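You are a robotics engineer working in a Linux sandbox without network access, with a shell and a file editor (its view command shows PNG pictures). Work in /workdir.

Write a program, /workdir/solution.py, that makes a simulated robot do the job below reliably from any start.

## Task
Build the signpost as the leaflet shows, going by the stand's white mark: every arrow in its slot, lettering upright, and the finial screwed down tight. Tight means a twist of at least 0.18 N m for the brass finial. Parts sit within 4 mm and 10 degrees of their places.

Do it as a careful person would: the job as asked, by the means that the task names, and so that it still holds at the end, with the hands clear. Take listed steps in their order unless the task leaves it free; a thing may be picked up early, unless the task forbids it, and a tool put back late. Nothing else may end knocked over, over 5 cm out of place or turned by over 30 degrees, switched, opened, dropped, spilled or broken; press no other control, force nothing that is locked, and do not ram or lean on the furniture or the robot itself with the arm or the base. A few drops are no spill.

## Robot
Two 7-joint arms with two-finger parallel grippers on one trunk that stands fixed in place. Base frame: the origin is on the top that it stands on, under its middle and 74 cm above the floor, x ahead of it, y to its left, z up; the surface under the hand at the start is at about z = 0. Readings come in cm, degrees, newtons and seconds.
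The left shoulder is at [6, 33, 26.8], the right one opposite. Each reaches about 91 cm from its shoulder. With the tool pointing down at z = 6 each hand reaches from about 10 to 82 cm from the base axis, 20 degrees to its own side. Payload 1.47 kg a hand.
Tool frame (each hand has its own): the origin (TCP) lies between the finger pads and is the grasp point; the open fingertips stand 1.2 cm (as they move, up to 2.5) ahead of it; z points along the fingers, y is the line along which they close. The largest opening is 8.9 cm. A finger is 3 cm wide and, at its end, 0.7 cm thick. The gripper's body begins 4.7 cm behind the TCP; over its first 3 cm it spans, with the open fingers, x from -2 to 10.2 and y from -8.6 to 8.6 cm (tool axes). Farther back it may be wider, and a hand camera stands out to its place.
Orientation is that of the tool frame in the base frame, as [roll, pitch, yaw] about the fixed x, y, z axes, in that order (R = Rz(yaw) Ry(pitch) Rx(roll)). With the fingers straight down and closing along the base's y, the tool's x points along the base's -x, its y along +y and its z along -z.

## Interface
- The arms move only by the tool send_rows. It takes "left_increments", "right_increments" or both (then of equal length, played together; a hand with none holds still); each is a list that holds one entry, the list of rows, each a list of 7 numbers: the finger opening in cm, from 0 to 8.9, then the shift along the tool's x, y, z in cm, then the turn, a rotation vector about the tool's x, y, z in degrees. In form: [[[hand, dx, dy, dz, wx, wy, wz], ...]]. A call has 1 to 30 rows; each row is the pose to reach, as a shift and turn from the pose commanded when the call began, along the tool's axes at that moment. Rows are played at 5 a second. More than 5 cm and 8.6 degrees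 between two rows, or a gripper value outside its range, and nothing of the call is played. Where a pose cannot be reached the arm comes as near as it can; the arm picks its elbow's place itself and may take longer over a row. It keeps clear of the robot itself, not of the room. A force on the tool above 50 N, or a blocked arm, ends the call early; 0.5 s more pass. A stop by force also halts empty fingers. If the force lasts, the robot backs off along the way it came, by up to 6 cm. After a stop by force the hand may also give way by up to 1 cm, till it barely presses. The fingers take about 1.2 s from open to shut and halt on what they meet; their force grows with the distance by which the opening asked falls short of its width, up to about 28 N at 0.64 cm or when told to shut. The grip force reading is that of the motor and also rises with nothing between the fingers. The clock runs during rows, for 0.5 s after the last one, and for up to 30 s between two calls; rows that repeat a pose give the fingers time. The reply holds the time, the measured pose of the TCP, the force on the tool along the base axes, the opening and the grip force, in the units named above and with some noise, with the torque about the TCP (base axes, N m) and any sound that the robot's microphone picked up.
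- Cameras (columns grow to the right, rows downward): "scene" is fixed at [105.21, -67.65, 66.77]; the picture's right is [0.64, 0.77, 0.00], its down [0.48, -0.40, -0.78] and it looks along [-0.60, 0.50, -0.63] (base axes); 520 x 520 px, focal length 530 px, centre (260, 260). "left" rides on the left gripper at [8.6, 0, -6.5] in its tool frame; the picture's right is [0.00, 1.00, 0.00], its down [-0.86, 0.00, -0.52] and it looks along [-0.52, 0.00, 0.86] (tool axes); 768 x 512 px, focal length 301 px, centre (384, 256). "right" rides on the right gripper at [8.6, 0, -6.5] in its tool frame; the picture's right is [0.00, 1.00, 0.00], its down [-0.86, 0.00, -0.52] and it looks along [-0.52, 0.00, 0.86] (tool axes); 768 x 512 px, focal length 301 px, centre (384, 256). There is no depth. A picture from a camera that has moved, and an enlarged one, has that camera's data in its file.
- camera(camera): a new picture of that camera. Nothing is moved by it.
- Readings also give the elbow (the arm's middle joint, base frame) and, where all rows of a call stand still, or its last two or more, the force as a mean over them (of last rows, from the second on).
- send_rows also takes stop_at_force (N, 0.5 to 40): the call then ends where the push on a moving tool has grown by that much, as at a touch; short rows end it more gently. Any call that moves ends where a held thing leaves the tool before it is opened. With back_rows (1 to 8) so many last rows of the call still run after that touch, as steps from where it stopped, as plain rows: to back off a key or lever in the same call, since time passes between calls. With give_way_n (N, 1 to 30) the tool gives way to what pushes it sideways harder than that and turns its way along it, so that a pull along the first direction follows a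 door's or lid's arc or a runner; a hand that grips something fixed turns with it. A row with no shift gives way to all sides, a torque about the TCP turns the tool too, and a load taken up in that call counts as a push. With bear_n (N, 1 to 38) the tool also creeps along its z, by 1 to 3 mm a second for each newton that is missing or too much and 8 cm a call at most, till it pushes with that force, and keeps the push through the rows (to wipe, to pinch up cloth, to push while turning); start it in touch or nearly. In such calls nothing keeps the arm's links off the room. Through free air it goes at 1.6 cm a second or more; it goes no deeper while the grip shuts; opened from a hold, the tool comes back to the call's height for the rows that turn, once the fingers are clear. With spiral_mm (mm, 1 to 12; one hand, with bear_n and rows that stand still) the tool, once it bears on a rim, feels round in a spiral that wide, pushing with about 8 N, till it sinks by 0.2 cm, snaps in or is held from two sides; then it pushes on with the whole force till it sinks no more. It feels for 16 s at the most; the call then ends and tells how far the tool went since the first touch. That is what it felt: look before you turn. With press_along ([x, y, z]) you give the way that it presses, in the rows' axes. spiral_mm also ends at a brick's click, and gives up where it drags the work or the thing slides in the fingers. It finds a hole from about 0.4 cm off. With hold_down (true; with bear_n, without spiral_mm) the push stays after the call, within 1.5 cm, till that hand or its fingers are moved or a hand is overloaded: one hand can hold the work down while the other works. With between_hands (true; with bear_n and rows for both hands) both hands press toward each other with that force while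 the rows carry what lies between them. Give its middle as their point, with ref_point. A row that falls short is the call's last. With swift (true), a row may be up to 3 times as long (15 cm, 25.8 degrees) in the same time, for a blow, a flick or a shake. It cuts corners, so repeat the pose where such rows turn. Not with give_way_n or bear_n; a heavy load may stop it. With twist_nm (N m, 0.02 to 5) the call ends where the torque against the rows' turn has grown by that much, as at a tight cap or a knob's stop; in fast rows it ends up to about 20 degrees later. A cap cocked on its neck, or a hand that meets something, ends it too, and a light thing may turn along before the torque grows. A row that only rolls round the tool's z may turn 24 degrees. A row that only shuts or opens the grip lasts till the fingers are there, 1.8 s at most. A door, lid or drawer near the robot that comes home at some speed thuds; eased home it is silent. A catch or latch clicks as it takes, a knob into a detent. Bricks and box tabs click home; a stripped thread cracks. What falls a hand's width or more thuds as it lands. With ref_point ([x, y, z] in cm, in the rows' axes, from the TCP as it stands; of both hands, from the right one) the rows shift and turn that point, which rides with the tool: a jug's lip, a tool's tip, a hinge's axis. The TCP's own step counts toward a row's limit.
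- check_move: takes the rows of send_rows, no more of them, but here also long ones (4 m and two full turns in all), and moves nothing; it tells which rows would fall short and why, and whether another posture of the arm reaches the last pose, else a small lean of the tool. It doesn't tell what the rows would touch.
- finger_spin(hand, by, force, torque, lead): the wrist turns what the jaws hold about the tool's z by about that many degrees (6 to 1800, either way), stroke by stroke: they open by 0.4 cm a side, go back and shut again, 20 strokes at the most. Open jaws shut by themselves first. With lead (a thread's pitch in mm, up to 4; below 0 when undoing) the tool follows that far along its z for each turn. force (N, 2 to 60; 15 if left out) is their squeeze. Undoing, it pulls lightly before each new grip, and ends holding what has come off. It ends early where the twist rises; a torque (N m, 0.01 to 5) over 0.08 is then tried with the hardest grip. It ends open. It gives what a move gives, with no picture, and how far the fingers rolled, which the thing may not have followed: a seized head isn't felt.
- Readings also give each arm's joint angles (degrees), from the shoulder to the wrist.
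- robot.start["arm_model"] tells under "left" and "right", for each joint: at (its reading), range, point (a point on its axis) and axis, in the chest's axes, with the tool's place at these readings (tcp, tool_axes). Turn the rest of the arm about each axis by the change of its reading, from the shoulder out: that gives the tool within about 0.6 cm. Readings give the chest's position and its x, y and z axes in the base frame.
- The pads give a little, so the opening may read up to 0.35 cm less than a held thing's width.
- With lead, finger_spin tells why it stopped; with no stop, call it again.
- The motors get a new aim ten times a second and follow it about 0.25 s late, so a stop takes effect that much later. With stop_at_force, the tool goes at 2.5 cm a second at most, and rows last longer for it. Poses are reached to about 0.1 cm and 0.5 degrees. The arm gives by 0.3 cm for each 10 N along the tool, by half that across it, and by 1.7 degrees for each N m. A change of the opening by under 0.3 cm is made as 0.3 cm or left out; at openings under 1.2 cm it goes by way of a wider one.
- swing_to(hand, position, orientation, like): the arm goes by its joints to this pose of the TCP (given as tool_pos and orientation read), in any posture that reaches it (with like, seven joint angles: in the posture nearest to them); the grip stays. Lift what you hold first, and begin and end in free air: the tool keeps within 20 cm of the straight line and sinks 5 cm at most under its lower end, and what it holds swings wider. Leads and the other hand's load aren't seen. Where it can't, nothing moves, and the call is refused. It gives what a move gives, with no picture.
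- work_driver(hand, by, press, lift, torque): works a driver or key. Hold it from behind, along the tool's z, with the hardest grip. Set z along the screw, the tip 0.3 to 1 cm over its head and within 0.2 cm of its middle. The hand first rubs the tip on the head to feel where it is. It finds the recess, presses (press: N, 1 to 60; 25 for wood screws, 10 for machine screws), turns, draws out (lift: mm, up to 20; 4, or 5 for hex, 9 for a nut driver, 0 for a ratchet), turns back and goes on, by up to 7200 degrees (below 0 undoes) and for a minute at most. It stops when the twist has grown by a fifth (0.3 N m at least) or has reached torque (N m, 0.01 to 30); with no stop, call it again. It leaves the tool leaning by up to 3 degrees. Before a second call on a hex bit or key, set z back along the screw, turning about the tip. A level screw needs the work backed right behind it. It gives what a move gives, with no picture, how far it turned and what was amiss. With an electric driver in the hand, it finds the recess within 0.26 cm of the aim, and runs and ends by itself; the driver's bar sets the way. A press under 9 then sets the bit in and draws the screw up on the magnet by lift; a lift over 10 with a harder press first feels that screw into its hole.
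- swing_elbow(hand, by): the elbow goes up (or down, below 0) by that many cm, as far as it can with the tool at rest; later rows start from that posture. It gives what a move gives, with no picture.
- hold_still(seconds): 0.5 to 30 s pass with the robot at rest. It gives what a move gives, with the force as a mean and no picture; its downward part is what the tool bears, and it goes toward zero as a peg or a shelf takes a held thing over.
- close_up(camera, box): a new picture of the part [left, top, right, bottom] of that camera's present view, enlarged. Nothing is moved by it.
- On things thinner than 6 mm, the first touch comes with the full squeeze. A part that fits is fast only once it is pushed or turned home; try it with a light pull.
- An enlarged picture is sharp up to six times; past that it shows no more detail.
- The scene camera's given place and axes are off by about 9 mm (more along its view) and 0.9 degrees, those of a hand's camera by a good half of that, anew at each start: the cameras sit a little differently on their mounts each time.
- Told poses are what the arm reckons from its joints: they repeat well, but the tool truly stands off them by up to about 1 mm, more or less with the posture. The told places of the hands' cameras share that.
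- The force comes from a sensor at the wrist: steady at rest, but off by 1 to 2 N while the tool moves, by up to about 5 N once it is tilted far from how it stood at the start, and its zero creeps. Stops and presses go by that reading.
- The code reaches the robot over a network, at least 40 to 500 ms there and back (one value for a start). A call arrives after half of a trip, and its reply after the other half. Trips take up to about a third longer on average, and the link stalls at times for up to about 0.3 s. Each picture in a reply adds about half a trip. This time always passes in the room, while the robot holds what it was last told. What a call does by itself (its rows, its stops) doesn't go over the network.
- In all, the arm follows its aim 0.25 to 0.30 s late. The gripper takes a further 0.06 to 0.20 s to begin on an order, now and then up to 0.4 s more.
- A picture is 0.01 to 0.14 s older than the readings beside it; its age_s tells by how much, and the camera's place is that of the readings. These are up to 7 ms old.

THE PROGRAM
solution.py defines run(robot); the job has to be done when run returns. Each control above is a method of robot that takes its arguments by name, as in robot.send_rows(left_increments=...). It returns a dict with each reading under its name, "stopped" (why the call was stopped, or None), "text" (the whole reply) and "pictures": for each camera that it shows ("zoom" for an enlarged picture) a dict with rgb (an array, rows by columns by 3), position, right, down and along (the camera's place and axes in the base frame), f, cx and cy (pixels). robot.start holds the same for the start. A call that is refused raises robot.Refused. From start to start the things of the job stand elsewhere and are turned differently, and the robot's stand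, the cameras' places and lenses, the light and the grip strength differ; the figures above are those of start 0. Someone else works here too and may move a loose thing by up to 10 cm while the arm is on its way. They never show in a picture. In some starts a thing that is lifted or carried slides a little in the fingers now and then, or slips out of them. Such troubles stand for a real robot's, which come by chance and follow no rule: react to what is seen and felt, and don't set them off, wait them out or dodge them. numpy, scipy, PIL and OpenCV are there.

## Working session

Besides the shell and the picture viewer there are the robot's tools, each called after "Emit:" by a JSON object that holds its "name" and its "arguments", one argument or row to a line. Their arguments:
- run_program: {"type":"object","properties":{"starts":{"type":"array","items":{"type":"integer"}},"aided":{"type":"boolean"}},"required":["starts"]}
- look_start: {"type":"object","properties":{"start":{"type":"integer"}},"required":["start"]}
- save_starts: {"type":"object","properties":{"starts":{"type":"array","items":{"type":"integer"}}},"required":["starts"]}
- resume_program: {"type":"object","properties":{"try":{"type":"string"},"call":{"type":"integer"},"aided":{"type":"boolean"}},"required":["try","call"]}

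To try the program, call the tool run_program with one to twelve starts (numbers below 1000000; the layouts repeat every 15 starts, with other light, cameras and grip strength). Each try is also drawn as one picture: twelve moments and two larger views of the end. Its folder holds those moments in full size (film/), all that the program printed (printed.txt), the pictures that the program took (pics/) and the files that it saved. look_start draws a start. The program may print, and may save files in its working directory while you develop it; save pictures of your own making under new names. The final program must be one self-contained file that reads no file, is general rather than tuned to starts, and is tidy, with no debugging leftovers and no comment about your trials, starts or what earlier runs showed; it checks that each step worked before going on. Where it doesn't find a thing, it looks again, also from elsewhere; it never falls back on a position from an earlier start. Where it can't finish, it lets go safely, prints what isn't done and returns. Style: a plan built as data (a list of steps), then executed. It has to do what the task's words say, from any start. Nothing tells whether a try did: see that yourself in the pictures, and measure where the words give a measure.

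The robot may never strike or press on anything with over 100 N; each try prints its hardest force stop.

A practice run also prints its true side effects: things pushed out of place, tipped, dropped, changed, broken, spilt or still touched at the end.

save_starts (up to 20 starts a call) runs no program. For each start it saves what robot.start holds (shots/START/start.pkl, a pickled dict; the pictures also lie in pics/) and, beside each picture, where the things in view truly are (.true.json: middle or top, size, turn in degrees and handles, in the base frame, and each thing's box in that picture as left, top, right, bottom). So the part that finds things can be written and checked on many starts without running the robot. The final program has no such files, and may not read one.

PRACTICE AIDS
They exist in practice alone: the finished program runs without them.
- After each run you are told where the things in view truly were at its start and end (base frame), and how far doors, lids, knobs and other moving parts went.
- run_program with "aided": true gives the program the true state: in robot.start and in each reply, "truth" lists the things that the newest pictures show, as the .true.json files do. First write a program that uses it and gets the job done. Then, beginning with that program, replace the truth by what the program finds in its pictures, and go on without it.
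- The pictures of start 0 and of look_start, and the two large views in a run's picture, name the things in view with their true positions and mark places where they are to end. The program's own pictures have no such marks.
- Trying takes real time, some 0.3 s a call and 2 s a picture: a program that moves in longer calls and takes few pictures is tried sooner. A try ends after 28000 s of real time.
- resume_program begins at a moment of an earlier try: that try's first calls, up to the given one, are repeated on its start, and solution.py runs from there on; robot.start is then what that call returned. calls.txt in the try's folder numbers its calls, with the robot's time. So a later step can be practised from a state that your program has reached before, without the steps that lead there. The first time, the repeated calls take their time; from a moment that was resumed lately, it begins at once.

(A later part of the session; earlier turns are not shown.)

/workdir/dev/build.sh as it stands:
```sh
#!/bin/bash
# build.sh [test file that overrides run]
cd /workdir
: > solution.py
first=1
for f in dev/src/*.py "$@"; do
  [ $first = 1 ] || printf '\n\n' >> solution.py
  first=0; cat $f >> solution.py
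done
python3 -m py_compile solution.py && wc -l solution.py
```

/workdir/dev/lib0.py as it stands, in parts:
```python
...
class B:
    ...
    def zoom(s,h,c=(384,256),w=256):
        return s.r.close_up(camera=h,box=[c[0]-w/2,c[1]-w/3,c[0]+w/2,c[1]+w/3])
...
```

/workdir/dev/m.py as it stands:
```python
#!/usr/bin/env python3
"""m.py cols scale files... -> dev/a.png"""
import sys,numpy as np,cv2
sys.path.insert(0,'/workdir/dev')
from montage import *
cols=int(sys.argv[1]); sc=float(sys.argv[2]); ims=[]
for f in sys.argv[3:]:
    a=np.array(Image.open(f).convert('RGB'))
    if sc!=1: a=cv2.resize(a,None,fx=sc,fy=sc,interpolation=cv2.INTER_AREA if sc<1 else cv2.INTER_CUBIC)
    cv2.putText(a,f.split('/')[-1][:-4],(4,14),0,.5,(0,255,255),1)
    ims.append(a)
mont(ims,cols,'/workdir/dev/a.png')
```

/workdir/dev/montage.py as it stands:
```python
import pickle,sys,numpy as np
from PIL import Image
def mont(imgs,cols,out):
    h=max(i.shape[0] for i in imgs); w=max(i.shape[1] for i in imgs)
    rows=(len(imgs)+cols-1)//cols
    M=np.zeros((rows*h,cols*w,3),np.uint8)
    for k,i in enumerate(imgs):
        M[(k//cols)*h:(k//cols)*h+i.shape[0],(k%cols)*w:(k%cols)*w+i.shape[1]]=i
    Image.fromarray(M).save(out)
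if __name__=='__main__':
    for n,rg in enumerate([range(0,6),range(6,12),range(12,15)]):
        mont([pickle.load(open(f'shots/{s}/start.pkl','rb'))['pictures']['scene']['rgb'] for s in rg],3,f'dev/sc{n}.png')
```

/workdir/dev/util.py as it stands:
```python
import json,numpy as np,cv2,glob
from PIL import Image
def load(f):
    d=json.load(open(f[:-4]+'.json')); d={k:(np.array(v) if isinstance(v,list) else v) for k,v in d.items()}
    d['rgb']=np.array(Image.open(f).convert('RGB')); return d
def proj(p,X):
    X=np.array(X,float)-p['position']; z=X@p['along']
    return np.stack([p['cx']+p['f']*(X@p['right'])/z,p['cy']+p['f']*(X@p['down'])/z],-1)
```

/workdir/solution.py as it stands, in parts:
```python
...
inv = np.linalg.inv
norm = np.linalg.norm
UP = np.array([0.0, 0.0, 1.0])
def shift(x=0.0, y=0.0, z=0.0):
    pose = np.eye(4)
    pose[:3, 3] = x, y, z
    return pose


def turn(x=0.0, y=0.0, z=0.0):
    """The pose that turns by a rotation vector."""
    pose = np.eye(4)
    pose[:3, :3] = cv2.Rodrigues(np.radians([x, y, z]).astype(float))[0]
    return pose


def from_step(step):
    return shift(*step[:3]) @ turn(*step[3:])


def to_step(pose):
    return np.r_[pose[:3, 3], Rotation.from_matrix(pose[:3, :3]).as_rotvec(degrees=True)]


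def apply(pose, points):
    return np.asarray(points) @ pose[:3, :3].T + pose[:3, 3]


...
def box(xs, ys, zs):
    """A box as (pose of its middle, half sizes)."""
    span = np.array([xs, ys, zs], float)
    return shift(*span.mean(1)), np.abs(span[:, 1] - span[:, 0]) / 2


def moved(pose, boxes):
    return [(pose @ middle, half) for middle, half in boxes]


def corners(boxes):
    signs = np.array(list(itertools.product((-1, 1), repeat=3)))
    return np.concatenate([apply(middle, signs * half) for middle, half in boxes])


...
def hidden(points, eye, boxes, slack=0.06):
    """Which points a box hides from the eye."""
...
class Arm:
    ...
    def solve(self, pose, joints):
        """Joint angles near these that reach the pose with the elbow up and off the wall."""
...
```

Emit:
{"name": "run_program", "arguments": {
  "starts": [0,1,2,3,4,5,6,7],
  "aided": true
}}

```text
start 0: the program ran to its end; ended at 37 s after 24 calls; force stops 0; side effects: none; picture: runs/008_start0/film.png
truly, at the start (base frame, cm): signpost stand middle [49.0, -13.3, 11.6], turned -118.0 degrees; post collar middle [62.4, -22.4, 3.7], turned 120.0 degrees; slotted block middle [57.7, -26.8, 3.4], turned -122.0 degrees; slotted block middle [37.9, 8.2, 3.4], turned 3.0 degrees; slotted block middle [49.5, -33.9, 3.4], turned 132.0 degrees; slotted block middle [29.3, -1.0, 3.4], turned 36.0 degrees; arrow sign middle [23.6, 11.8, 3.0], turned 133.0 degrees; arrow sign middle [68.1, -32.3, 3.0], turned 135.0 degrees; arrow sign middle [16.0, 4.7, 3.0], turned 133.0 degrees; arrow sign middle [60.7, -39.6, 3.0], turned 135.0 degrees; arrow sign middle [29.3, 13.8, 3.0], turned 111.0 degrees; arrow sign middle [77.9, -26.5, 0.6], turned 161.0 degrees;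 arrow sign middle [57.1, -43.3, 3.0], turned 135.0 degrees; arrow sign middle [19.8, 8.3, 3.0], turned 133.0 degrees; arrow sign middle [64.4, -35.9, 3.0], turned 135.0 degrees; post roof middle [19.7, -10.3, 2.4], turned 6.0 degrees
truly, at the end (base frame, cm): signpost stand middle [49.0, -13.3, 11.6], turned -118.0 degrees; post collar middle [62.4, -22.4, 3.7], turned 120.0 degrees; slotted block middle [57.7, -26.8, 3.4], turned -122.0 degrees; slotted block middle [37.9, 8.2, 3.4], turned 3.0 degrees; slotted block middle [49.5, -33.9, 3.4], turned 132.0 degrees; slotted block middle [29.3, -1.0, 3.4], turned 36.0 degrees; arrow sign middle [23.6, 11.8, 3.0], turned 133.0 degrees; arrow sign middle [68.1, -32.3, 3.0], turned 135.0 degrees; arrow sign middle [16.0, 4.7, 3.0], turned 133.0 degrees; arrow sign middle [60.7, -39.6, 3.0], turned 135.0 degrees; arrow sign middle [29.3, 13.8, 3.0], turned 111.0 degrees; arrow sign middle [77.9, -26.5, 0.6], turned 161.0 degrees; arrow sign middle [57.1, -43.3, 3.0], turned 135.0 degrees; arrow sign middle [19.8, 8.3, 3.0], turned 133.0 degrees; arrow sign middle [64.4, -35.9, 3.0], turned 135.0 degrees; post roof middle [19.7, -10.3, 2.4], turned 6.0 degrees

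start 1: the program ran to its end; ended at 44 s after 24 calls; force stops 0; side effects: none; picture: runs/008_start1/film.png
truly, at the start (base frame, cm): signpost stand middle [46.3, -11.4, 11.6], turned 16.0 degrees; post collar middle [62.2, -21.2, 3.7], turned 135.0 degrees; slotted block middle [55.9, -27.6, 3.4], turned 139.0 degrees; slotted block middle [38.3, 7.9, 3.4], turned -118.0 degrees; slotted block middle [49.5, -33.9, 3.4], turned 132.0 degrees; slotted block middle [29.7, -2.7, 3.4], turned -103.0 degrees; arrow sign middle [28.4, 9.1, 3.0], turned -52.0 degrees; arrow sign middle [68.1, -32.3, 3.0], turned 135.0 degrees; arrow sign middle [18.4, 3.5, 3.0], turned 126.0 degrees; arrow sign middle [60.7, -39.6, 3.0], turned 135.0 degrees; arrow sign middle [31.2, 15.4, 3.0], turned -61.0 degrees; arrow sign middle [72.4, -27.1, 3.0], turned -114.0 degrees; arrow sign middle [55.6, -45.1, 3.0], turned 10.0 degrees; arrow sign middle [23.9, 7.1, 3.0], turned 126.0 degrees; arrow sign middle [66.4, -36.4, 3.0], turned -44.0 degrees; brass finial middle [12.7, 0.7, 3.4], turned 135.0 degrees
truly, at the end (base frame, cm): signpost stand middle [46.3, -11.4, 11.6], turned 16.0 degrees; post collar middle [62.2, -21.2, 3.7], turned 135.0 degrees; slotted block middle [55.9, -27.6, 3.4], turned 139.0 degrees; slotted block middle [38.3, 7.9, 3.4], turned -118.0 degrees; slotted block middle [49.5, -33.9, 3.4], turned 132.0 degrees; slotted block middle [29.7, -2.7, 3.4], turned -103.0 degrees; arrow sign middle [28.4, 9.1, 3.0], turned -52.0 degrees; arrow sign middle [68.1, -32.3, 3.0], turned 135.0 degrees; arrow sign middle [18.4, 3.5, 3.0], turned 126.0 degrees; arrow sign middle [60.7, -39.6, 3.0], turned 135.0 degrees; arrow sign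 middle [31.2, 15.4, 3.0], turned -61.0 degrees; arrow sign middle [72.4, -27.1, 3.0], turned -114.0 degrees; arrow sign middle [55.6, -45.1, 3.0], turned 10.0 degrees; arrow sign middle [23.9, 7.1, 3.0], turned 126.0 degrees; arrow sign middle [66.4, -36.4, 3.0], turned -44.0 degrees; post roof middle [19.4, -9.8, 2.4], turned -64.0 degrees
diff [  17.    3.   -1.   87.   18.   97. -113.] [  27.8    3.9  -12.7   86.9   19.2   97.7 -113.6]

start 2: the program ran to its end; ended at 33 s after 24 calls; force stops 0; side effects: none; picture: runs/008_start2/film.png
truly, at the start (base frame, cm): signpost stand middle [43.0, -13.9, 11.6], turned 32.0 degrees; post collar middle [65.1, -23.4, 3.7], turned -146.0 degrees; slotted block middle [56.9, -28.1, 3.4], turned 138.0 degrees; slotted block middle [42.6, 6.0, 2.6], turned 88.0 degrees; slotted block middle [50.4, -34.4, 3.4], turned 131.0 degrees; slotted block middle [28.3, 0.0, 3.4], turned 141.0 degrees; arrow sign middle [23.8, 12.0, 3.0], turned 135.0 degrees; arrow sign middle [69.0, -33.1, 3.0], turned 134.0 degrees; arrow sign middle [16.4, 4.6, 3.0], turned 135.0 degrees; arrow sign middle [61.6, -40.3, 3.0], turned 134.0 degrees; arrow sign middle [32.2, 14.0, 3.0], turned 59.0 degrees; arrow sign middle [73.8, -27.6, 3.0], turned -50.0 degrees; arrow sign middle [54.9, -47.8, 0.6], turned -47.0 degrees; arrow sign middle [20.1, 8.3, 3.0], turned 135.0 degrees; arrow sign middle [65.3, -36.7, 3.0], turned 134.0 degrees; post roof middle [15.1, -13.9, 0.7], turned 37.0 degrees
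truly, at the end (base frame, cm): signpost stand middle [43.0, -13.9, 11.6], turned 32.0 degrees; post collar middle [65.1, -23.4, 3.7], turned -146.0 degrees; slotted block middle [56.9, -28.1, 3.4], turned 138.0 degrees; slotted block middle [42.6, 6.0, 2.6], turned 88.0 degrees; slotted block middle [50.4, -34.4, 3.4], turned 131.0 degrees; slotted block middle [28.3, 0.0, 3.4], turned 141.0 degrees; arrow sign middle [23.8, 12.0, 3.0], turned 135.0 degrees; arrow sign middle [69.0, -33.1, 3.0], turned 134.0 degrees; arrow sign middle [16.4, 4.6, 3.0], turned 135.0 degrees; arrow sign middle [61.6, -40.3, 3.0], turned 134.0 degrees; arrow sign middle [32.2, 14.0, 3.0], turned 59.0 degrees; arrow sign middle [73.8, -27.6, 3.0], turned -50.0 degrees; arrow sign middle [54.9, -47.8, 0.6], turned -47.0 degrees; arrow sign middle [20.1, 8.3, 3.0], turned 135.0 degrees; arrow sign middle [65.3, -36.7, 3.0], turned 134.0 degrees; post roof middle [15.1, -13.9, 0.7], turned 37.0 degrees

start 3: the program ran to its end; ended at 43 s after 24 calls; force stops 0; side effects: none; picture: runs/008_start3/film.png
truly, at the start (base frame, cm): signpost stand middle [44.3, -8.6, 11.6], turned 162.0 degrees; post collar middle [60.4, -22.7, 3.7], turned 100.0 degrees; slotted block middle [55.9, -27.6, 3.4], turned 139.0 degrees; slotted block middle [36.6, 7.6, 3.4], turned 68.0 degrees; slotted block middle [49.5, -33.9, 3.4], turned 132.0 degrees; slotted block middle [28.3, 0.0, 3.4], turned 141.0 degrees; arrow sign middle [25.6, 10.9, 3.0], turned 108.0 degrees; arrow sign middle [68.1, -32.3, 3.0], turned 135.0 degrees; arrow sign middle [16.5, 4.3, 3.0], turned -53.0 degrees; arrow sign middle [60.7, -39.6, 3.0], turned 135.0 degrees; arrow sign middle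 [23.9, 20.4, 3.0], turned -51.0 degrees; arrow sign middle [79.4, -32.0, 0.6], turned 77.0 degrees; arrow sign middle [57.1, -43.3, 3.0], turned 135.0 degrees; arrow sign middle [64.4, -35.9, 3.0], turned 135.0 degrees; post roof middle [17.6, -13.4, 0.7], turned 24.0 degrees; brass finial middle [15.0, -2.9, 3.0], turned 149.0 degrees
truly, at the end (base frame, cm): signpost stand middle [44.3, -8.6, 11.6], turned 162.0 degrees; post collar middle [60.4, -22.7, 3.7], turned 100.0 degrees; slotted block middle [55.9, -27.6, 3.4], turned 139.0 degrees; slotted block middle [36.6, 7.6, 3.4], turned 68.0 degrees; slotted block middle [49.5, -33.9, 3.4], turned 132.0 degrees; slotted block middle [28.3, 0.0, 3.4], turned 141.0 degrees; arrow sign middle [25.6, 10.9, 3.0], turned 108.0 degrees; arrow sign middle [68.1, -32.3, 3.0], turned 135.0 degrees; arrow sign middle [16.5, 4.3, 3.0], turned -53.0 degrees; arrow sign middle [60.7, -39.6, 3.0], turned 135.0 degrees; arrow sign middle [23.9, 20.4, 3.0], turned -51.0 degrees; arrow sign middle [79.4, -32.0, 0.6], turned 77.0 degrees; arrow sign middle [57.1, -43.3, 3.0], turned 135.0 degrees; arrow sign middle [20.1, 8.3, 3.0], turned 135.0 degrees; arrow sign middle [64.4, -35.9, 3.0], turned 135.0 degrees; post roof middle [17.6, -13.4, 0.7], turned 24.0 degrees

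start 4: the program ran to its end; ended at 32 s after 24 calls; force stops 0; side effects: none; picture: runs/008_start4/film.png
truly, at the start (base frame, cm): signpost stand middle [43.2, -15.5, 11.6], turned -164.0 degrees; post collar middle [62.2, -21.2, 3.7], turned 135.0 degrees; slotted block middle [55.9, -27.6, 3.4], turned 139.0 degrees; slotted block middle [36.1, 5.7, 3.4], turned 14.0 degrees; slotted block middle [49.5, -33.9, 3.4], turned 132.0 degrees; slotted block middle [30.4, -3.0, 3.4], turned 113.0 degrees; arrow sign middle [23.7, 12.6, 3.0], turned 140.0 degrees; arrow sign middle [68.1, -32.3, 3.0], turned 135.0 degrees; arrow sign middle [60.7, -39.6, 3.0], turned 135.0 degrees; arrow sign middle [25.7, 19.1, 3.0], turned 85.0 degrees; arrow sign middle [74.8, -28.2, 3.0], turned -35.0 degrees; arrow sign middle [56.9, -46.0, 3.0], turned 28.0 degrees; arrow sign middle [20.4, 8.6, 3.0], turned 140.0 degrees; arrow sign middle [64.4, -35.9, 3.0], turned 135.0 degrees; post roof middle [24.1, -8.3, 2.4], turned 63.0 degrees; leaflet middle [34.9, -52.9, 13.3], turned 142.0 degrees
truly, at the end (base frame, cm): signpost stand middle [43.2, -15.5, 11.6], turned -164.0 degrees; post collar middle [62.2, -21.2, 3.7], turned 135.0 degrees; slotted block middle [55.9, -27.6, 3.4], turned 139.0 degrees; slotted block middle [36.1, 5.7, 3.4], turned 14.0 degrees; slotted block middle [49.5, -33.9, 3.4], turned 132.0 degrees; slotted block middle [30.4, -3.0, 3.4], turned 113.0 degrees; arrow sign middle [23.7, 12.6, 3.0], turned 140.0 degrees; arrow sign middle [68.1, -32.3, 3.0], turned 135.0 degrees; arrow sign middle [18.1, 0.3, 3.0], turned -31.0 degrees; arrow sign middle [60.7, -39.6, 3.0], turned 135.0 degrees; arrow sign middle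 [25.7, 19.1, 3.0], turned 85.0 degrees; arrow sign middle [74.8, -28.2, 3.0], turned -35.0 degrees; arrow sign middle [56.9, -46.0, 3.0], turned 28.0 degrees; arrow sign middle [20.4, 8.6, 3.0], turned 140.0 degrees; arrow sign middle [64.4, -35.9, 3.0], turned 135.0 degrees; post roof middle [24.1, -8.3, 2.4], turned 63.0 degrees

start 5: the program ran to its end; ended at 38 s after 24 calls; force stops 0; side effects: none; picture: runs/008_start5/film.png
truly, at the start (base frame, cm): signpost stand middle [44.9, -14.4, 11.6], turned -140.0 degrees; post collar middle [64.9, -23.2, 3.7], turned 42.0 degrees; slotted block middle [55.9, -27.6, 3.4], turned 139.0 degrees; slotted block middle [38.6, 8.5, 3.4], turned 46.0 degrees; slotted block middle [49.5, -33.9, 3.4], turned 132.0 degrees; slotted block middle [26.2, 0.8, 3.4], turned 149.0 degrees; arrow sign middle [24.2, 12.3, 3.0], turned 134.0 degrees; arrow sign middle [68.1, -32.3, 3.0], turned 135.0 degrees; arrow sign middle [16.7, 5.0, 3.0], turned 134.0 degrees; arrow sign middle [60.7, -39.6, 3.0], turned 135.0 degrees; arrow sign middle [27.9, 16.0, 3.0], turned 134.0 degrees; arrow sign middle [74.3, -28.7, 3.0], turned 85.0 degrees; arrow sign middle [59.0, -47.3, 3.0], turned -53.0 degrees; arrow sign middle [16.8, 9.8, 3.0], turned 130.0 degrees; arrow sign middle [64.4, -35.9, 3.0], turned 135.0 degrees; post roof middle [22.1, -6.0, 2.4], turned 134.0 degrees
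truly, at the end (base frame, cm): signpost stand middle [44.9, -14.4, 11.6], turned -140.0 degrees; post collar middle [64.9, -23.2, 3.7], turned 42.0 degrees; slotted block middle [55.9, -27.6, 3.4], turned 139.0 degrees; slotted block middle [38.6, 8.5, 3.4], turned 46.0 degrees; slotted block middle [49.5, -33.9, 3.4], turned 132.0 degrees; slotted block middle [26.2, 0.8, 3.4], turned 149.0 degrees; arrow sign middle [24.2, 12.3, 3.0], turned 134.0 degrees; arrow sign middle [68.1, -32.3, 3.0], turned 135.0 degrees; arrow sign middle [16.7, 5.0, 3.0], turned 134.0 degrees; arrow sign middle [60.7, -39.6, 3.0], turned 135.0 degrees; arrow sign middle [27.9, 16.0, 3.0], turned 134.0 degrees; arrow sign middle [74.3, -28.7, 3.0], turned 85.0 degrees; arrow sign middle [59.0, -47.3, 3.0], turned -53.0 degrees; arrow sign middle [16.8, 9.8, 3.0], turned 130.0 degrees; arrow sign middle [64.4, -35.9, 3.0], turned 135.0 degrees; post roof middle [22.1, -6.0, 2.4], turned 134.0 degrees
diff [  14.   -1.   -1.   92.   18.   98. -116.] [  23.4   -0.6  -10.6   92.    17.8   97.9 -115.9]

start 6: the program ran to its end; ended at 39 s after 24 calls; force stops 0; side effects: none; picture: runs/008_start6/film.png
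truly, at the start (base frame, cm): signpost stand middle [37.5, -0.9, 11.6], turned 53.0 degrees; post collar middle [57.6, -17.2, 3.7], turned -29.0 degrees; slotted block middle [48.8, -20.5, 3.4], turned 139.0 degrees; slotted block middle [29.7, 13.2, 3.4], turned 71.0 degrees; slotted block middle [42.4, -26.9, 3.4], turned 132.0 degrees; slotted block middle [20.7, 8.1, 3.4], turned 142.0 degrees; arrow sign middle [16.0, 20.0, 3.0], turned 136.0 degrees; arrow sign middle [61.5, -25.6, 3.0], turned -45.0 degrees; arrow sign middle [8.8, 12.4, 3.0], turned 136.0 degrees; arrow sign middle [53.7, -32.6, 3.0], turned 135.0 degrees; arrow sign middle [19.6, 23.7, 3.0], turned 136.0 degrees; arrow sign middle [67.4, -22.2, 3.0], turned 168.0 degrees; arrow sign middle [51.6, -40.6, 3.0], turned 6.0 degrees; arrow sign middle [12.4, 16.2, 3.0], turned 136.0 degrees; arrow sign middle [59.2, -28.9, 3.0], turned -57.0 degrees; post roof middle [10.7, -7.1, 0.7], turned 92.0 degrees
truly, at the end (base frame, cm): signpost stand middle [37.5, -0.9, 11.6], turned 53.0 degrees; post collar middle [57.6, -17.2, 3.7], turned -29.0 degrees; slotted block middle [48.8, -20.5, 3.4], turned 139.0 degrees; slotted block middle [29.7, 13.2, 3.4], turned 71.0 degrees; slotted block middle [42.4, -26.9, 3.4], turned 132.0 degrees; slotted block middle [20.7, 8.1, 3.4], turned 142.0 degrees; arrow sign middle [16.0, 20.0, 3.0], turned 136.0 degrees; arrow sign middle [61.5, -25.6, 3.0], turned -45.0 degrees; arrow sign middle [8.8, 12.4, 3.0], turned 136.0 degrees; arrow sign middle [53.7, -32.6, 3.0], turned 135.0 degrees; arrow sign middle [19.6, 23.7, 3.0], turned 136.0 degrees; arrow sign middle [67.4, -22.2, 3.0], turned 168.0 degrees; arrow sign middle [51.6, -40.6, 3.0],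 turned 6.0 degrees; arrow sign middle [12.4, 16.2, 3.0], turned 136.0 degrees; arrow sign middle [59.2, -28.9, 3.0], turned -57.0 degrees; post roof middle [10.7, -7.1, 0.7], turned 92.0 degrees

start 7: the program ran to its end; ended at 41 s after 24 calls; force stops 0; side effects: none; picture: runs/008_start7/film.png
truly, at the start (base frame, cm): signpost stand middle [42.9, -13.8, 11.6], turned -87.0 degrees; post collar middle [62.4, -21.0, 3.7], turned 134.0 degrees; slotted block middle [55.9, -27.2, 3.4], turned 138.0 degrees; slotted block middle [38.7, 7.9, 3.4], turned 49.0 degrees; slotted block middle [49.4, -33.4, 3.4], turned 131.0 degrees; slotted block middle [27.5, -1.2, 3.4], turned 48.0 degrees; arrow sign middle [20.4, 15.1, 3.0], turned -58.0 degrees; arrow sign middle [68.0, -32.2, 3.0], turned 134.0 degrees; arrow sign middle [11.8, 6.4, 3.0], turned 46.0 degrees; arrow sign middle [60.5, -39.4, 3.0], turned 134.0 degrees; arrow sign middle [29.2, 16.3, 3.0], turned 157.0 degrees; arrow sign middle [71.8, -28.6, 3.0], turned 134.0 degrees; arrow sign middle [54.2, -48.8, 0.6], turned -50.0 degrees; arrow sign middle [20.1, 8.3, 3.0], turned 135.0 degrees; arrow sign middle [64.2, -35.8, 3.0], turned 134.0 degrees; post roof middle [16.3, -14.9, 0.7], turned -10.0 degrees
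truly, at the end (base frame, cm): signpost stand middle [42.9, -13.8, 11.6], turned -87.0 degrees; post collar middle [62.4, -21.0, 3.7], turned 134.0 degrees; slotted block middle [55.9, -27.2, 3.4], turned 138.0 degrees; slotted block middle [38.7, 7.9, 3.4], turned 49.0 degrees; slotted block middle [49.4, -33.4, 3.4], turned 131.0 degrees; slotted block middle [27.5, -1.2, 3.4], turned 48.0 degrees; arrow sign middle [20.4, 15.1, 3.0], turned -58.0 degrees; arrow sign middle [68.0, -32.2, 3.0], turned 134.0 degrees; arrow sign middle [11.8, 6.4, 3.0], turned 46.0 degrees; arrow sign middle [60.5, -39.4, 3.0], turned 134.0 degrees; arrow sign middle [29.2, 16.3, 3.0], turned 157.0 degrees; arrow sign middle [71.8, -28.6, 3.0], turned 134.0 degrees; arrow sign middle [54.2, -48.8, 0.6], turned -50.0 degrees; arrow sign middle [20.1, 8.3, 3.0], turned 135.0 degrees; arrow sign middle [64.2, -35.8, 3.0], turned 134.0 degrees; post roof middle [16.3, -14.9, 0.7], turned -10.0 degrees
```

```bash
cd /workdir
ls runs/008_start2/pics/*.png | xargs -n1 basename | tr '\n' ' '; P=runs/008_start2/pics; F=($(ls $P/*.png | tail -n +4)); dev/m.py 3 0.68 ${F[@]}
```

```text
000_left.png 000_right.png 000_scene.png 006_zoom.png 007_right.png 010_zoom.png 011_right.png 013_zoom.png 015_zoom.png 016_scene.png 018_zoom.png 021_zoom.png 023_zoom.png 026_zoom.png 028_zoom.png 
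```

View /workdir/dev/a.png

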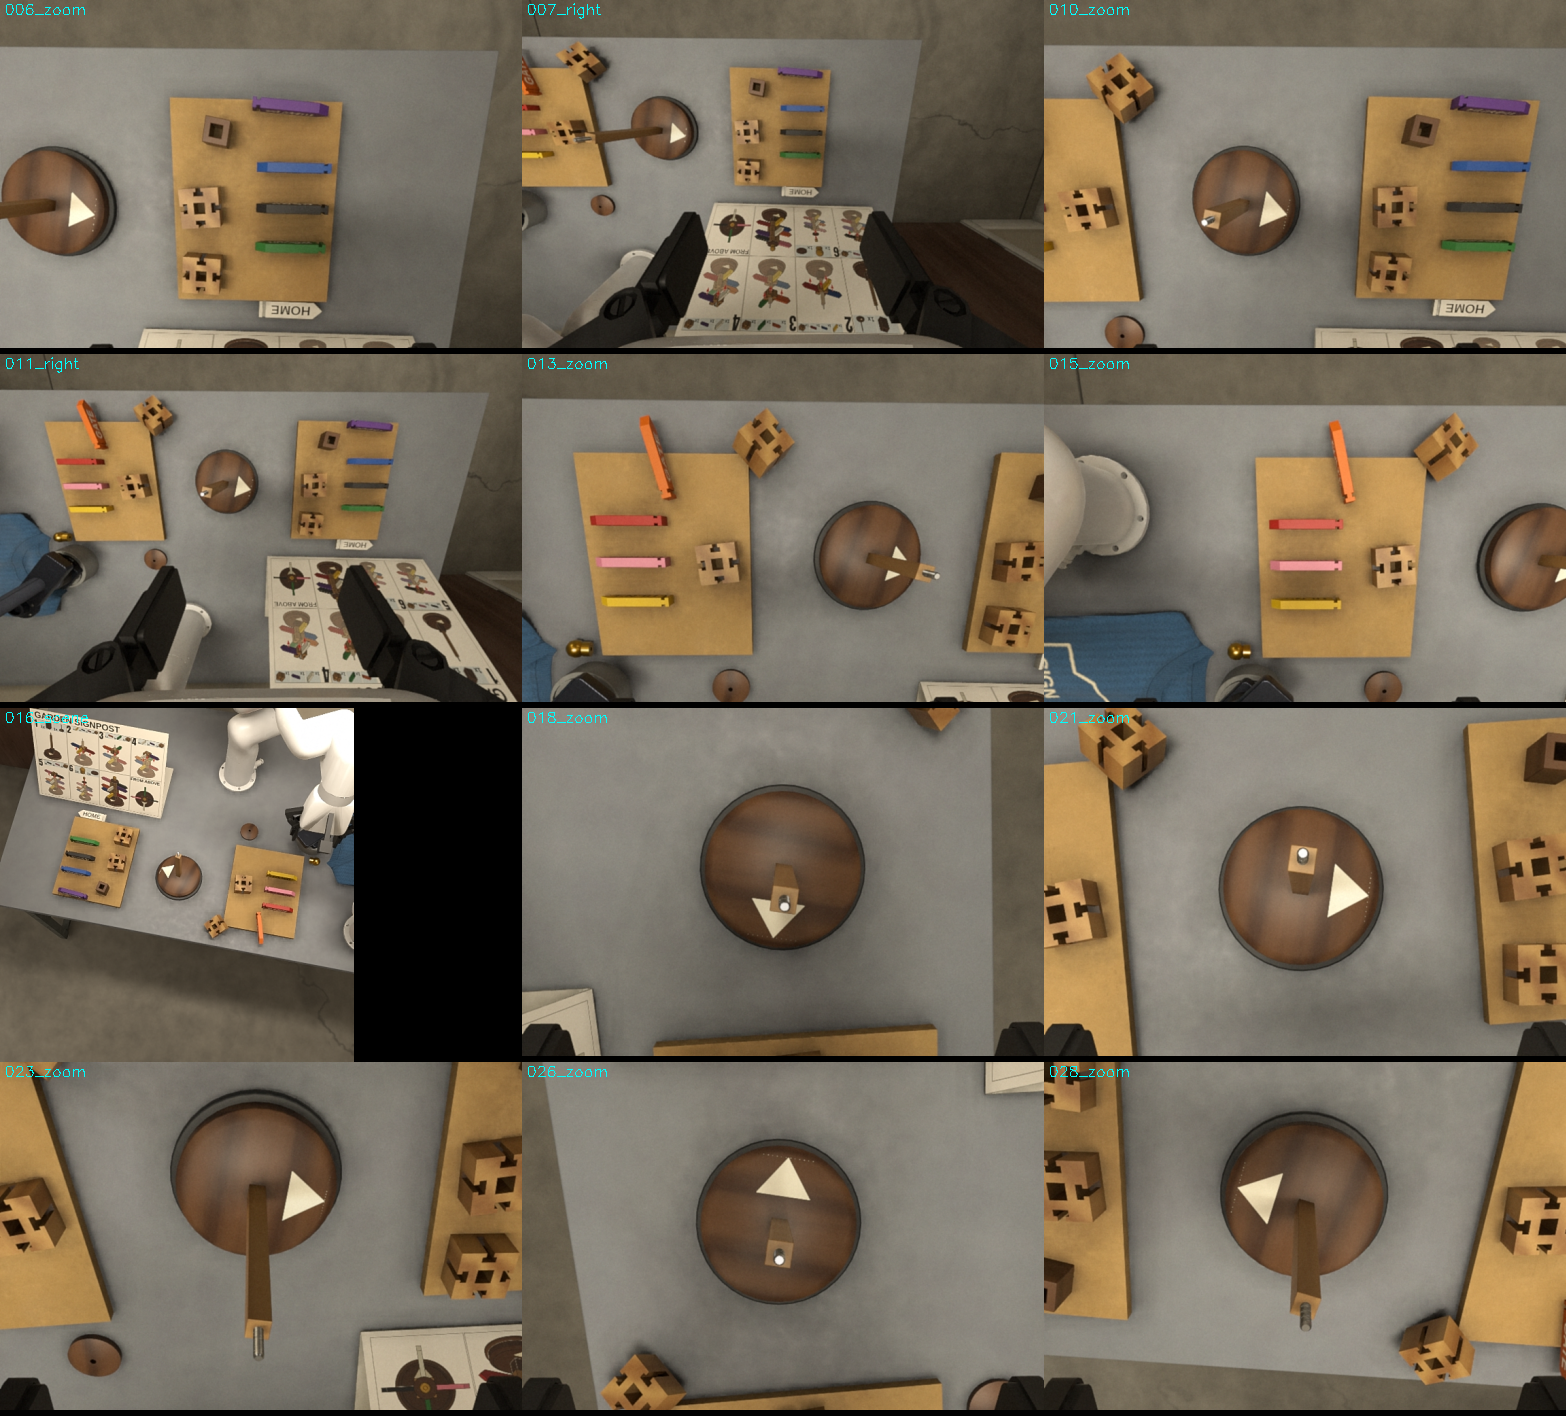

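```bash
cd /workdir; cat > dev/src/30_shapes.py <<'E'
# ---------------------------------------------------------------- the shapes of the things

FOOT_TOP, POST_TOP, STUD_TOP, POST_HALF = 2.6, 20.2, 23.1, 0.68
COLLAR_HEIGHT, BLOCK_HEIGHT, BOARD_TOP = 4.0, 3.4, 1.7
SLOT_FLOOR = -0.9           # from a block's middle
ARROW_OUT = 6.3             # from the post's axis to a seated arrow's middle
BALL_AT, BALL_RADIUS = 0.33, 1.33


def loop(points):
    return list(zip(points, points[1:] + points[:1]))


def prism(outline, low, high):
    """The edges of an upright prism."""
    rims = [loop([(x, y, z) for x, y in outline]) for z in (low, high)]
    return rims[0] + rims[1] + [((x, y, low), (x, y, high)) for x, y in outline]


def square(half):
    return [(half, half), (-half, half), (-half, -half), (half, -half)]


def disc(radius, low, high):
    """Boxes that together cover a disc."""
    slab = [box((-radius, radius), (-0.27 * radius, 0.27 * radius), (low, high))]
    return [moved(turn(z=angle), slab)[0] for angle in range(0, 180, 30)]


class Shape:
    """What a kind of thing looks like: straight edges, a turned profile, and the room that it takes."""

    def __init__(self, edges=(), solids=(), profile=None, rings=(), ball=None, bulk=None, spacing=0.3):
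        self.solids, self.rings, self.ball, self.spacing = list(solids), rings, ball, spacing
        self.profile = None if profile is None else np.array(profile, float)
        self.bulk = bulk or self.solids
        self.corners = corners(self.bulk)
        points, tangents = [np.zeros((0, 3))], [np.zeros((0, 3))]
        for a, b in np.array(edges, float):
            count = int(np.clip(norm(b - a) / spacing, 1, 40) + 0.5)
            points.append(a + (np.arange(count)[:, None] + 1) / (count + 1) * (b - a))
            tangents.append(np.tile((b - a) / norm(b - a), (count, 1)))
        for radius, z in rings:
            ring = self.circle(np.array([0, 0, z]), UP, radius)
            points.append(ring[0])
            tangents.append(ring[1])
        self.points, self.tangents = np.concatenate(points), np.concatenate(tangents)

    def circle(self, centre, axis, radius):
        count = int(np.clip(6.3 * radius / self.spacing, 12, 60))
        angles = np.arange(count)[:, None] * 2 * np.pi / count
        u = np.cross(axis, [0.8, 0.6, 0.01])
        u /= norm(u)
        spokes = np.cos(angles) * u + np.sin(angles) * np.cross(axis, u)
        return centre + radius * spokes, np.cross(axis, spokes)

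    def contours(self, eye):
        """The outlines of round faces as the eye sees them."""
        for (radius, low), (upper_radius, high) in zip(self.rings, self.rings[1:]):
            if radius == upper_radius and norm(eye[:2]) > radius:
                heights = np.linspace(low, high, int((high - low) / self.spacing) + 3)[1:-1, None]
                for side in (-1, 1):
                    angle = np.arctan2(eye[1], eye[0]) + side * np.arccos(radius / norm(eye[:2]))
                    yield radius * np.array([np.cos(angle), np.sin(angle), 0]) + heights * UP, 0 * heights + UP
        if self.ball:
            centre, radius = self.ball[0] * UP, self.ball[1]
            way, sine = (eye - centre) / norm(eye - centre), radius / norm(eye - centre)
            yield self.circle(centre + way * radius * sine, way, radius * np.sqrt(1 - sine ** 2))

    def outline(self, eye):
        """Points and directions of the edges that the eye sees, all in the shape's frame."""
        pieces = [(self.points, self.tangents), *self.contours(eye)]
        points, tangents = (np.concatenate(column) for column in zip(*pieces))
        covered = hidden(points, eye, self.solids, 0.015)
        if self.profile is not None:
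            rays = (eye - points) / norm(eye - points, axis=1, keepdims=True)
            walk = points + np.geomspace(0.1, 6, 14)[:, None, None] * rays
            radius = np.interp(walk[..., 2], self.profile[:, 1], self.profile[:, 0], left=0, right=0)
            covered |= (norm(walk[..., :2], axis=2) < radius - 0.015).any(0)
        return points[~covered], tangents[~covered]


def arrow_shape(head=-4.25, shoulder=-3.75, point=3.55, neck=0.3):
    end, tip, side, top = -4.75, 4.75, 0.6, 1.3
    half = [(point, side), (shoulder, side), (shoulder, neck), (head, neck), (head, side), (end, side)]
    outline = half + [(x, -y) for x, y in half[::-1]]
    edges = prism(outline, -top, top)
    edges = [edge for edge in edges if not (edge[0][0] == edge[1][0] == point and edge[0][2] != edge[1][2])]
    edges += [((point, y, z), (tip, y, 0)) for y in (-side, side) for z in (-top, top)]
    edges += [((tip, -side, 0), (tip, side, 0))]
    solids = [box((end, head), (-side, side), (-top, top)), box((head, shoulder), (-neck, neck), (-top, top)),
              box((shoulder, point), (-side, side), (-top, top)),
              (shift(point) @ turn(y=45), np.array([0.85, side, 0.85]))]
    return Shape(edges, solids)


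def block_shape(hole=0.725, lip=2.1, back=1.5, neck=0.35, wide=0.65, floor=SLOT_FLOOR):
    half, top = 2.5, BLOCK_HEIGHT / 2
    slot = [(half, -neck), (lip, -neck), (lip, -wide), (back, -wide), (back, wide), (lip, wide), (lip, neck),
            (half, neck)]
    rim = [(half, -half)] + slot + [(half, half)]
    side = [((*a, top), (*b, top)) for a, b in zip(rim, rim[1:])]
    side += [((half, y, floor), (half, y, top)) for y in (-neck, neck)]
    side += [((half, -neck, floor), (half, neck, floor)), ((half, -half, -top), (half, half, -top)),
             ((half, half, -top), (half, half, top)), ((hole, -hole, top), (hole, hole, top)),
             ((hole, -hole, -top), (hole, hole, -top))]
    walls = [box((hole, back), (-half, half), (-top, top)), box((wide, half), (wide, half), (-top, top)),
             box((lip, half), (neck, half), (-top, top)), box((lip, half), (-half, -neck), (-top, top)),
             box((hole, half), (-half, half), (-top, floor))]
    walls[0] = box((hole, back), (-back, back), (-top, top))
    quarters = [turn(z=angle) for angle in (0, 90, 180, 270)]
    return Shape([apply(quarter, edge) for quarter in quarters for edge in side],
                 [wall for quarter in quarters for wall in moved(quarter, walls)],
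                 bulk=[box((-half, half), (-half, half), (-top, top))])


def collar_shape(half=1.49, hole=0.76):
    top = COLLAR_HEIGHT / 2
    edges = prism(square(half), -top, top) + prism(square(hole), -top, top)[:8]
    wall = [box((hole, half), (-half, half), (-top, top))]
    return Shape(edges, [moved(turn(z=angle), wall)[0] for angle in (0, 90, 180, 270)],
                 bulk=[box((-1.5, 1.5), (-1.5, 1.5), (-top, top))])


def roof_shape(radius=2.9, rim=0.2, hole=0.35):
    return Shape(profile=[(radius, -0.7), (radius, rim), (hole, 0.7)],
                 rings=[(hole, -0.7), (radius, -0.7), (radius, rim), (hole, 0.7)], bulk=disc(radius, -0.7, 0.5))


def finial_shape(radius=1.1, neck=-0.65, ball_at=BALL_AT, ball=BALL_RADIUS):
    heights = np.linspace(neck + 0.01, ball_at + ball, 24)
    profile = [(radius, -1.65), (radius, neck)]
    profile += [(np.sqrt(max(ball ** 2 - (z - ball_at) ** 2, 0)), z) for z in heights]
    return Shape(profile=profile, rings=[(0.3, -1.65), (radius, -1.65), (radius, neck)], ball=(ball_at, ball),
                 bulk=disc(radius, -1.65, 1.5)[::2] + disc(ball, -0.3, 1.0)[1::2], spacing=0.2)


def stand_shape(plate=7.5, plate_top=1.4, wood=7.0, foot=FOOT_TOP, apex=6.1, base=2.7, wing=2.4, half=POST_HALF,
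                top=POST_TOP, stud_top=STUD_TOP - 0.1):
    edges = loop([(apex, 0, foot), (base, wing, foot), (base, -wing, foot)]) + prism(square(half), foot, top)[4:]
    post = box((-half, half), (-half, half), (foot, top))
    profile = [(plate, 0), (plate, plate_top), (wood, plate_top + 0.001), (wood, foot), (0.3, foot + 0.001),
               (0.3, stud_top)]
    rings = [(plate, 0), (plate, plate_top), (wood, plate_top), (wood, foot), (0.3, top), (0.3, stud_top)]
    return Shape(edges, [post], profile, rings,
                 bulk=[post, box((-0.3, 0.3), (-0.3, 0.3), (top, STUD_TOP))] + disc(plate, 0, foot))


SHAPES = {"arrow": arrow_shape(), "block": block_shape(), "collar": collar_shape(), "roof": roof_shape(),
          "finial": finial_shape(), "stand": stand_shape()}
E
cat > dev/src/40_vision.py <<'E'
# ---------------------------------------------------------------- fitting shapes to pictures

FREE = (3.0, 3.0, 3.0, 40.0, 40.0, 40.0)    # how far a fit may stray: along x, y, z and about them


class View:
    """A picture, the pose of its camera, and the boxes that are in its way."""

    def __init__(self, picture, arm=None, blinds=()):
        self.rgb, self.arm, self.blinds = picture["rgb"], arm, list(blinds)
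        self.told = shift(*picture["position"])
        axes = np.transpose([picture["right"], picture["down"], picture["along"]])
        self.told[:3, :3] = Rotation.from_matrix(axes).as_matrix()
        self.f, self.centre = picture["f"], np.array([picture["cx"], picture["cy"]]) - 0.5
        self.size = np.array(self.rgb.shape[1::-1])
        self.images = {}

    @property
    def pose(self):
        return self.told if self.arm is None or self.arm.mount is None else self.told @ self.arm.mount

    def project(self, points):
        """The pixels and the depths of points."""
        pose = self.pose
        local = (points - pose[:3, 3]) @ pose[:3, :3]
        depth = np.maximum(local[..., 2], 0.1)
        return self.centre + self.f * local[..., :2] / depth[..., None], depth

    def inside(self, pixels, margin=4):
        return ((pixels > margin) & (pixels < self.size - 1 - margin)).all(-1)

    def sees(self, points, others=()):
        shown = self.inside(self.project(points)[0])
        shown[shown] = ~hidden(points[shown], self.pose[:3, 3], [*self.blinds, *others], -0.03)
        return shown

    def image(self, blur):
        """The picture, smoothed, on a scale on which dark and light edges count alike."""
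        level = int(np.clip(np.round(np.log2(blur)), 0, 3))
        if level not in self.images:
            self.images[level] = cv2.GaussianBlur(np.sqrt(self.rgb.astype(np.float32) + 6), (0, 0), 0.8 * 2 ** level)
        return self.images[level], 2 ** level

    def outline(self, shape, pose, others=()):
        """A shape's edge points in sight, with their pixels, their normals there and the cm per pixel."""
        points, tangents = shape.outline(apply(inv(pose), self.pose[:3, 3]))
        points, tangents = apply(pose, points), tangents @ pose[:3, :3].T
        pixels, depth = self.project(points)
        ways = (self.project(points + 0.01 * tangents)[0] - pixels) * 100 * depth[:, None] / self.f
        lengths = norm(ways, axis=1)
        keep = self.sees(points, others) & (lengths > 0.2)
        normals = ways[keep][:, ::-1] * [1, -1] / lengths[keep, None]
        return points[keep], pixels[keep], normals, depth[keep] / self.f


def sample(image, pixels):
    pixels = pixels.astype(np.float32)
    return cv2.remap(image, pixels[..., 0], pixels[..., 1], cv2.INTER_LINEAR, borderMode=cv2.BORDER_REPLICATE)


def find_edges(view, shape, pose, reach, others=()):
    """Looks across each edge of the shape for one in the picture.

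    Returns for each point how its place across the edge changes with a step of the pose,
    how far off the picture's edge lies (cm), how clear that edge is (0 to 1), and the cm per pixel.
    """
    points, pixels, normals, scale = view.outline(shape, pose, others)
    if len(points) < 8:
        return np.zeros((0, 6)), np.zeros(0), np.zeros(0), np.zeros(0)
    stride = np.maximum(reach / scale / 8, 0.4)
    image, blur = view.image(np.median(stride))
    taps = np.arange(-10, 11)
    across = pixels[:, None] + (stride[:, None] * taps)[..., None] * normals[:, None]
    along = (normals[:, ::-1] * [1, -1] * np.clip(0.07 / scale, 1, 5)[:, None])[:, None]
    strip = sum(sample(image, across + k * along) for k in (-1, 0, 1)) / 3
    slope = norm(strip[:, 2:] - strip[:, :-2], axis=2) / (2 * stride[:, None]) * blur
    before, middle, after = slope[:, :-2], slope[:, 1:-1], slope[:, 2:]
    clear = middle ** 2 / (middle ** 2 + 0.2 ** 2) * ((middle >= before) & (middle > after))
    best = np.argmax(clear * middle ** 0.3 * np.exp(-(taps[2:-2] / 8) ** 2), axis=1)
    before, middle, after, clear = (values[np.arange(len(best)), best] for values in (before, middle, after, clear))
    offset = best - 8 + np.clip(0.5 * (after - before) / np.maximum(2 * middle - before - after, 1e-6), -0.5, 0.5)
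    inward = -((pixels - view.centre) * normals).sum(1) / view.f
    pull = np.c_[normals, inward] @ view.pose[:3, :3].T @ pose[:3, :3]
    turning = np.radians(np.cross(apply(inv(pose), points), pull))
    return np.c_[pull, turning], offset * stride * scale, clear, scale


@dataclass
class Fit:
    pose: np.ndarray
    score: float            # the share of the shape's edges that the pictures bear out
    count: int              # how many edge points were in sight
    weight: np.ndarray      # the inverse of the pose's covariance


def fit(shape, pose, views, others=(), slack=FREE, reaches=(0.3, 0.2, 0.12, 0.08), expected=None):
    """Moves a shape till its edges lie on those of the pictures; slack ties it to the expected pose."""
    expected = pose if expected is None else expected
    tie = np.diag(1 / np.square(slack))
    for reach in (*reaches, reaches[-1]):
        found = [find_edges(view, shape, pose, reach, others) for view in views]
        slopes, offsets, clear, scale = (np.concatenate(column) for column in zip(*found))
        if len(offsets) < 8:
            return Fit(pose, 0.0, 0, tie)
        spread = np.hypot(0.015, 0.6 * scale)
        trust = clear / spread ** 2 * min(1.0, 40 * len(views) / len(offsets))
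        astray, step = to_step(inv(expected) @ pose), np.zeros(6)
        for width in np.array([1.0, 0.6, 0.4, 0.3]) * reach:
            misses = offsets - slopes @ step
            weights = trust / (1 + (misses / np.maximum(width, spread)) ** 2) ** 2
            weight = slopes.T * weights @ slopes + tie
            step = np.linalg.solve(weight, slopes.T * weights @ offsets - tie @ astray)
        pose = pose @ from_step(step)
    score = np.mean(clear * np.exp(-0.5 * ((offsets - slopes @ step) / (1.4 * spread)) ** 2))
    return Fit(pose, float(score), len(offsets), weight)


def edge_maps(view, reach):
    """For eight directions, how strong an edge of that direction lies within reach pixels of each pixel."""
    radius = int(np.clip(np.round(reach), 1, 12))
    if ("edges", radius) not in view.images:
        image, blur = view.image(radius / 4)
        dx, dy = (cv2.Sobel(image, cv2.CV_32F, *order, scale=blur / 8) for order in ((1, 0), (0, 1)))
        xx, xy, yy = (dx * dx).sum(2), (dx * dy).sum(2), (dy * dy).sum(2)
        power, double = xx + yy, np.arctan2(2 * xy, xx - yy)
        strength = np.hypot(2 * xy, xx - yy) / (power + 0.25 ** 2)
        window = cv2.getStructuringElement(cv2.MORPH_ELLIPSE, (radius | 1, radius | 1))
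        maps = [strength * np.maximum(np.cos(double - k * np.pi / 4), 0) ** 3 for k in range(8)]
        maps = np.array([cv2.GaussianBlur(cv2.dilate(layer, window), (0, 0), radius / 2) for layer in maps])
        view.images["edges", radius] = (maps - 0.6 * maps.mean(0)).astype(np.float32)
    return view.images["edges", radius]


def sweep(shape, pose, views, offsets, reach, others=(), most=70):
    """How well the shape's edges meet those of the pictures when it is shifted by each of the offsets."""
    total, count = np.zeros(len(offsets)), np.zeros(len(offsets))
    for view in views:
        points, pixels, normals, scale = view.outline(shape, pose, others)
        if len(points) < 12:
            continue
        maps = edge_maps(view, reach / np.median(scale))
        pick = np.linspace(0, len(points) - 1, min(most, len(points))).astype(int)
        ways = np.round(np.arctan2(normals[pick, 1], normals[pick, 0]) * 8 / np.pi).astype(int) % 8
        spots = view.project(points[pick] + offsets[:, None])[0]
        shown = view.inside(spots, 0)
        spots = np.where(shown[..., None], spots + 0.5, 0).astype(int)
        total += (maps[ways, spots[..., 1], spots[..., 0]] * shown).sum(1)
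        count += shown.sum(1)
    return total / (count + 15)


def grid(radius, spacing):
    """Level offsets that fill a circle."""
    line = np.arange(-int(radius / spacing), int(radius / spacing) + 1) * spacing
    offsets = np.stack(np.meshgrid(line, line, [0.0]), -1).reshape(-1, 3)
    return offsets[norm(offsets, axis=1) <= radius]


def align(shape, pose, views, radius, others=(), **options):
    """A fit from a pose that may be off by the radius."""
    offsets = grid(radius, max(0.1, radius / 12))
    best = offsets[np.argmax(sweep(shape, pose, views, offsets, max(0.12, radius / 12), others))]
    return fit(shape, shift(*best) @ pose, views, others, **options)
E
cat >> dev/util.py <<'E'
import sys,pickle,os
sys.path.insert(0,'/workdir')
from montage import mont
def draw(view,items,img=None,col=(0,255,255)):
    a=view.rgb.copy() if img is None else img
    for shape,pose in items:
        P,px,n,s=view.outline(shape,pose)
        for u in px: cv2.circle(a,(int(u[0]*16),int(u[1]*16)),14,col,-1,cv2.LINE_AA,4)
    return a
class FakeArm:
    mount=None
def truth(run):
    th={}
    for T in pickle.load(open(run+'/truth.pkl','rb')):
        for t in T: th[(t['name'],round(t['centre'][0]),round(t['centre'][1]))]=t
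    return list(th.values())
E
dev/build.sh; cat > dev/e1.py <<'E'
from util import *
from solution import *
ims=[]
for s in (2,5):
    run=f'runs/008_start{s}'; t=[t for t in truth(run) if 'stand' in t['name']][0]
    S=shift(*t['centre'][:2])@turn(z=t['yaw']-90)
    F=sorted(glob.glob(run+'/pics/*zoom.png'))[-5:]
    for f in (F[1],F[2]):
        v=View(load(f)); r=align(SHAPES['stand'],S,[v],1.5)
        print(r.score,r.count,to_step(inv(S)@r.pose).round(2))
        ims.append(draw(v,[(SHAPES['stand'],r.pose)]))
mont(ims,2,'dev/a.png')
E
PYTHONPATH=dev python3 dev/e1.py
```

```text
617 solution.pyTraceback (most recent call last):
  File "/workdir/dev/e1.py", line 1, in <module>
    from util import *
  File "/workdir/dev/util.py", line 1, in <module>
    import json,numpy as np,cv2,glob
ModuleNotFoundError: No module named 'cv2'
```

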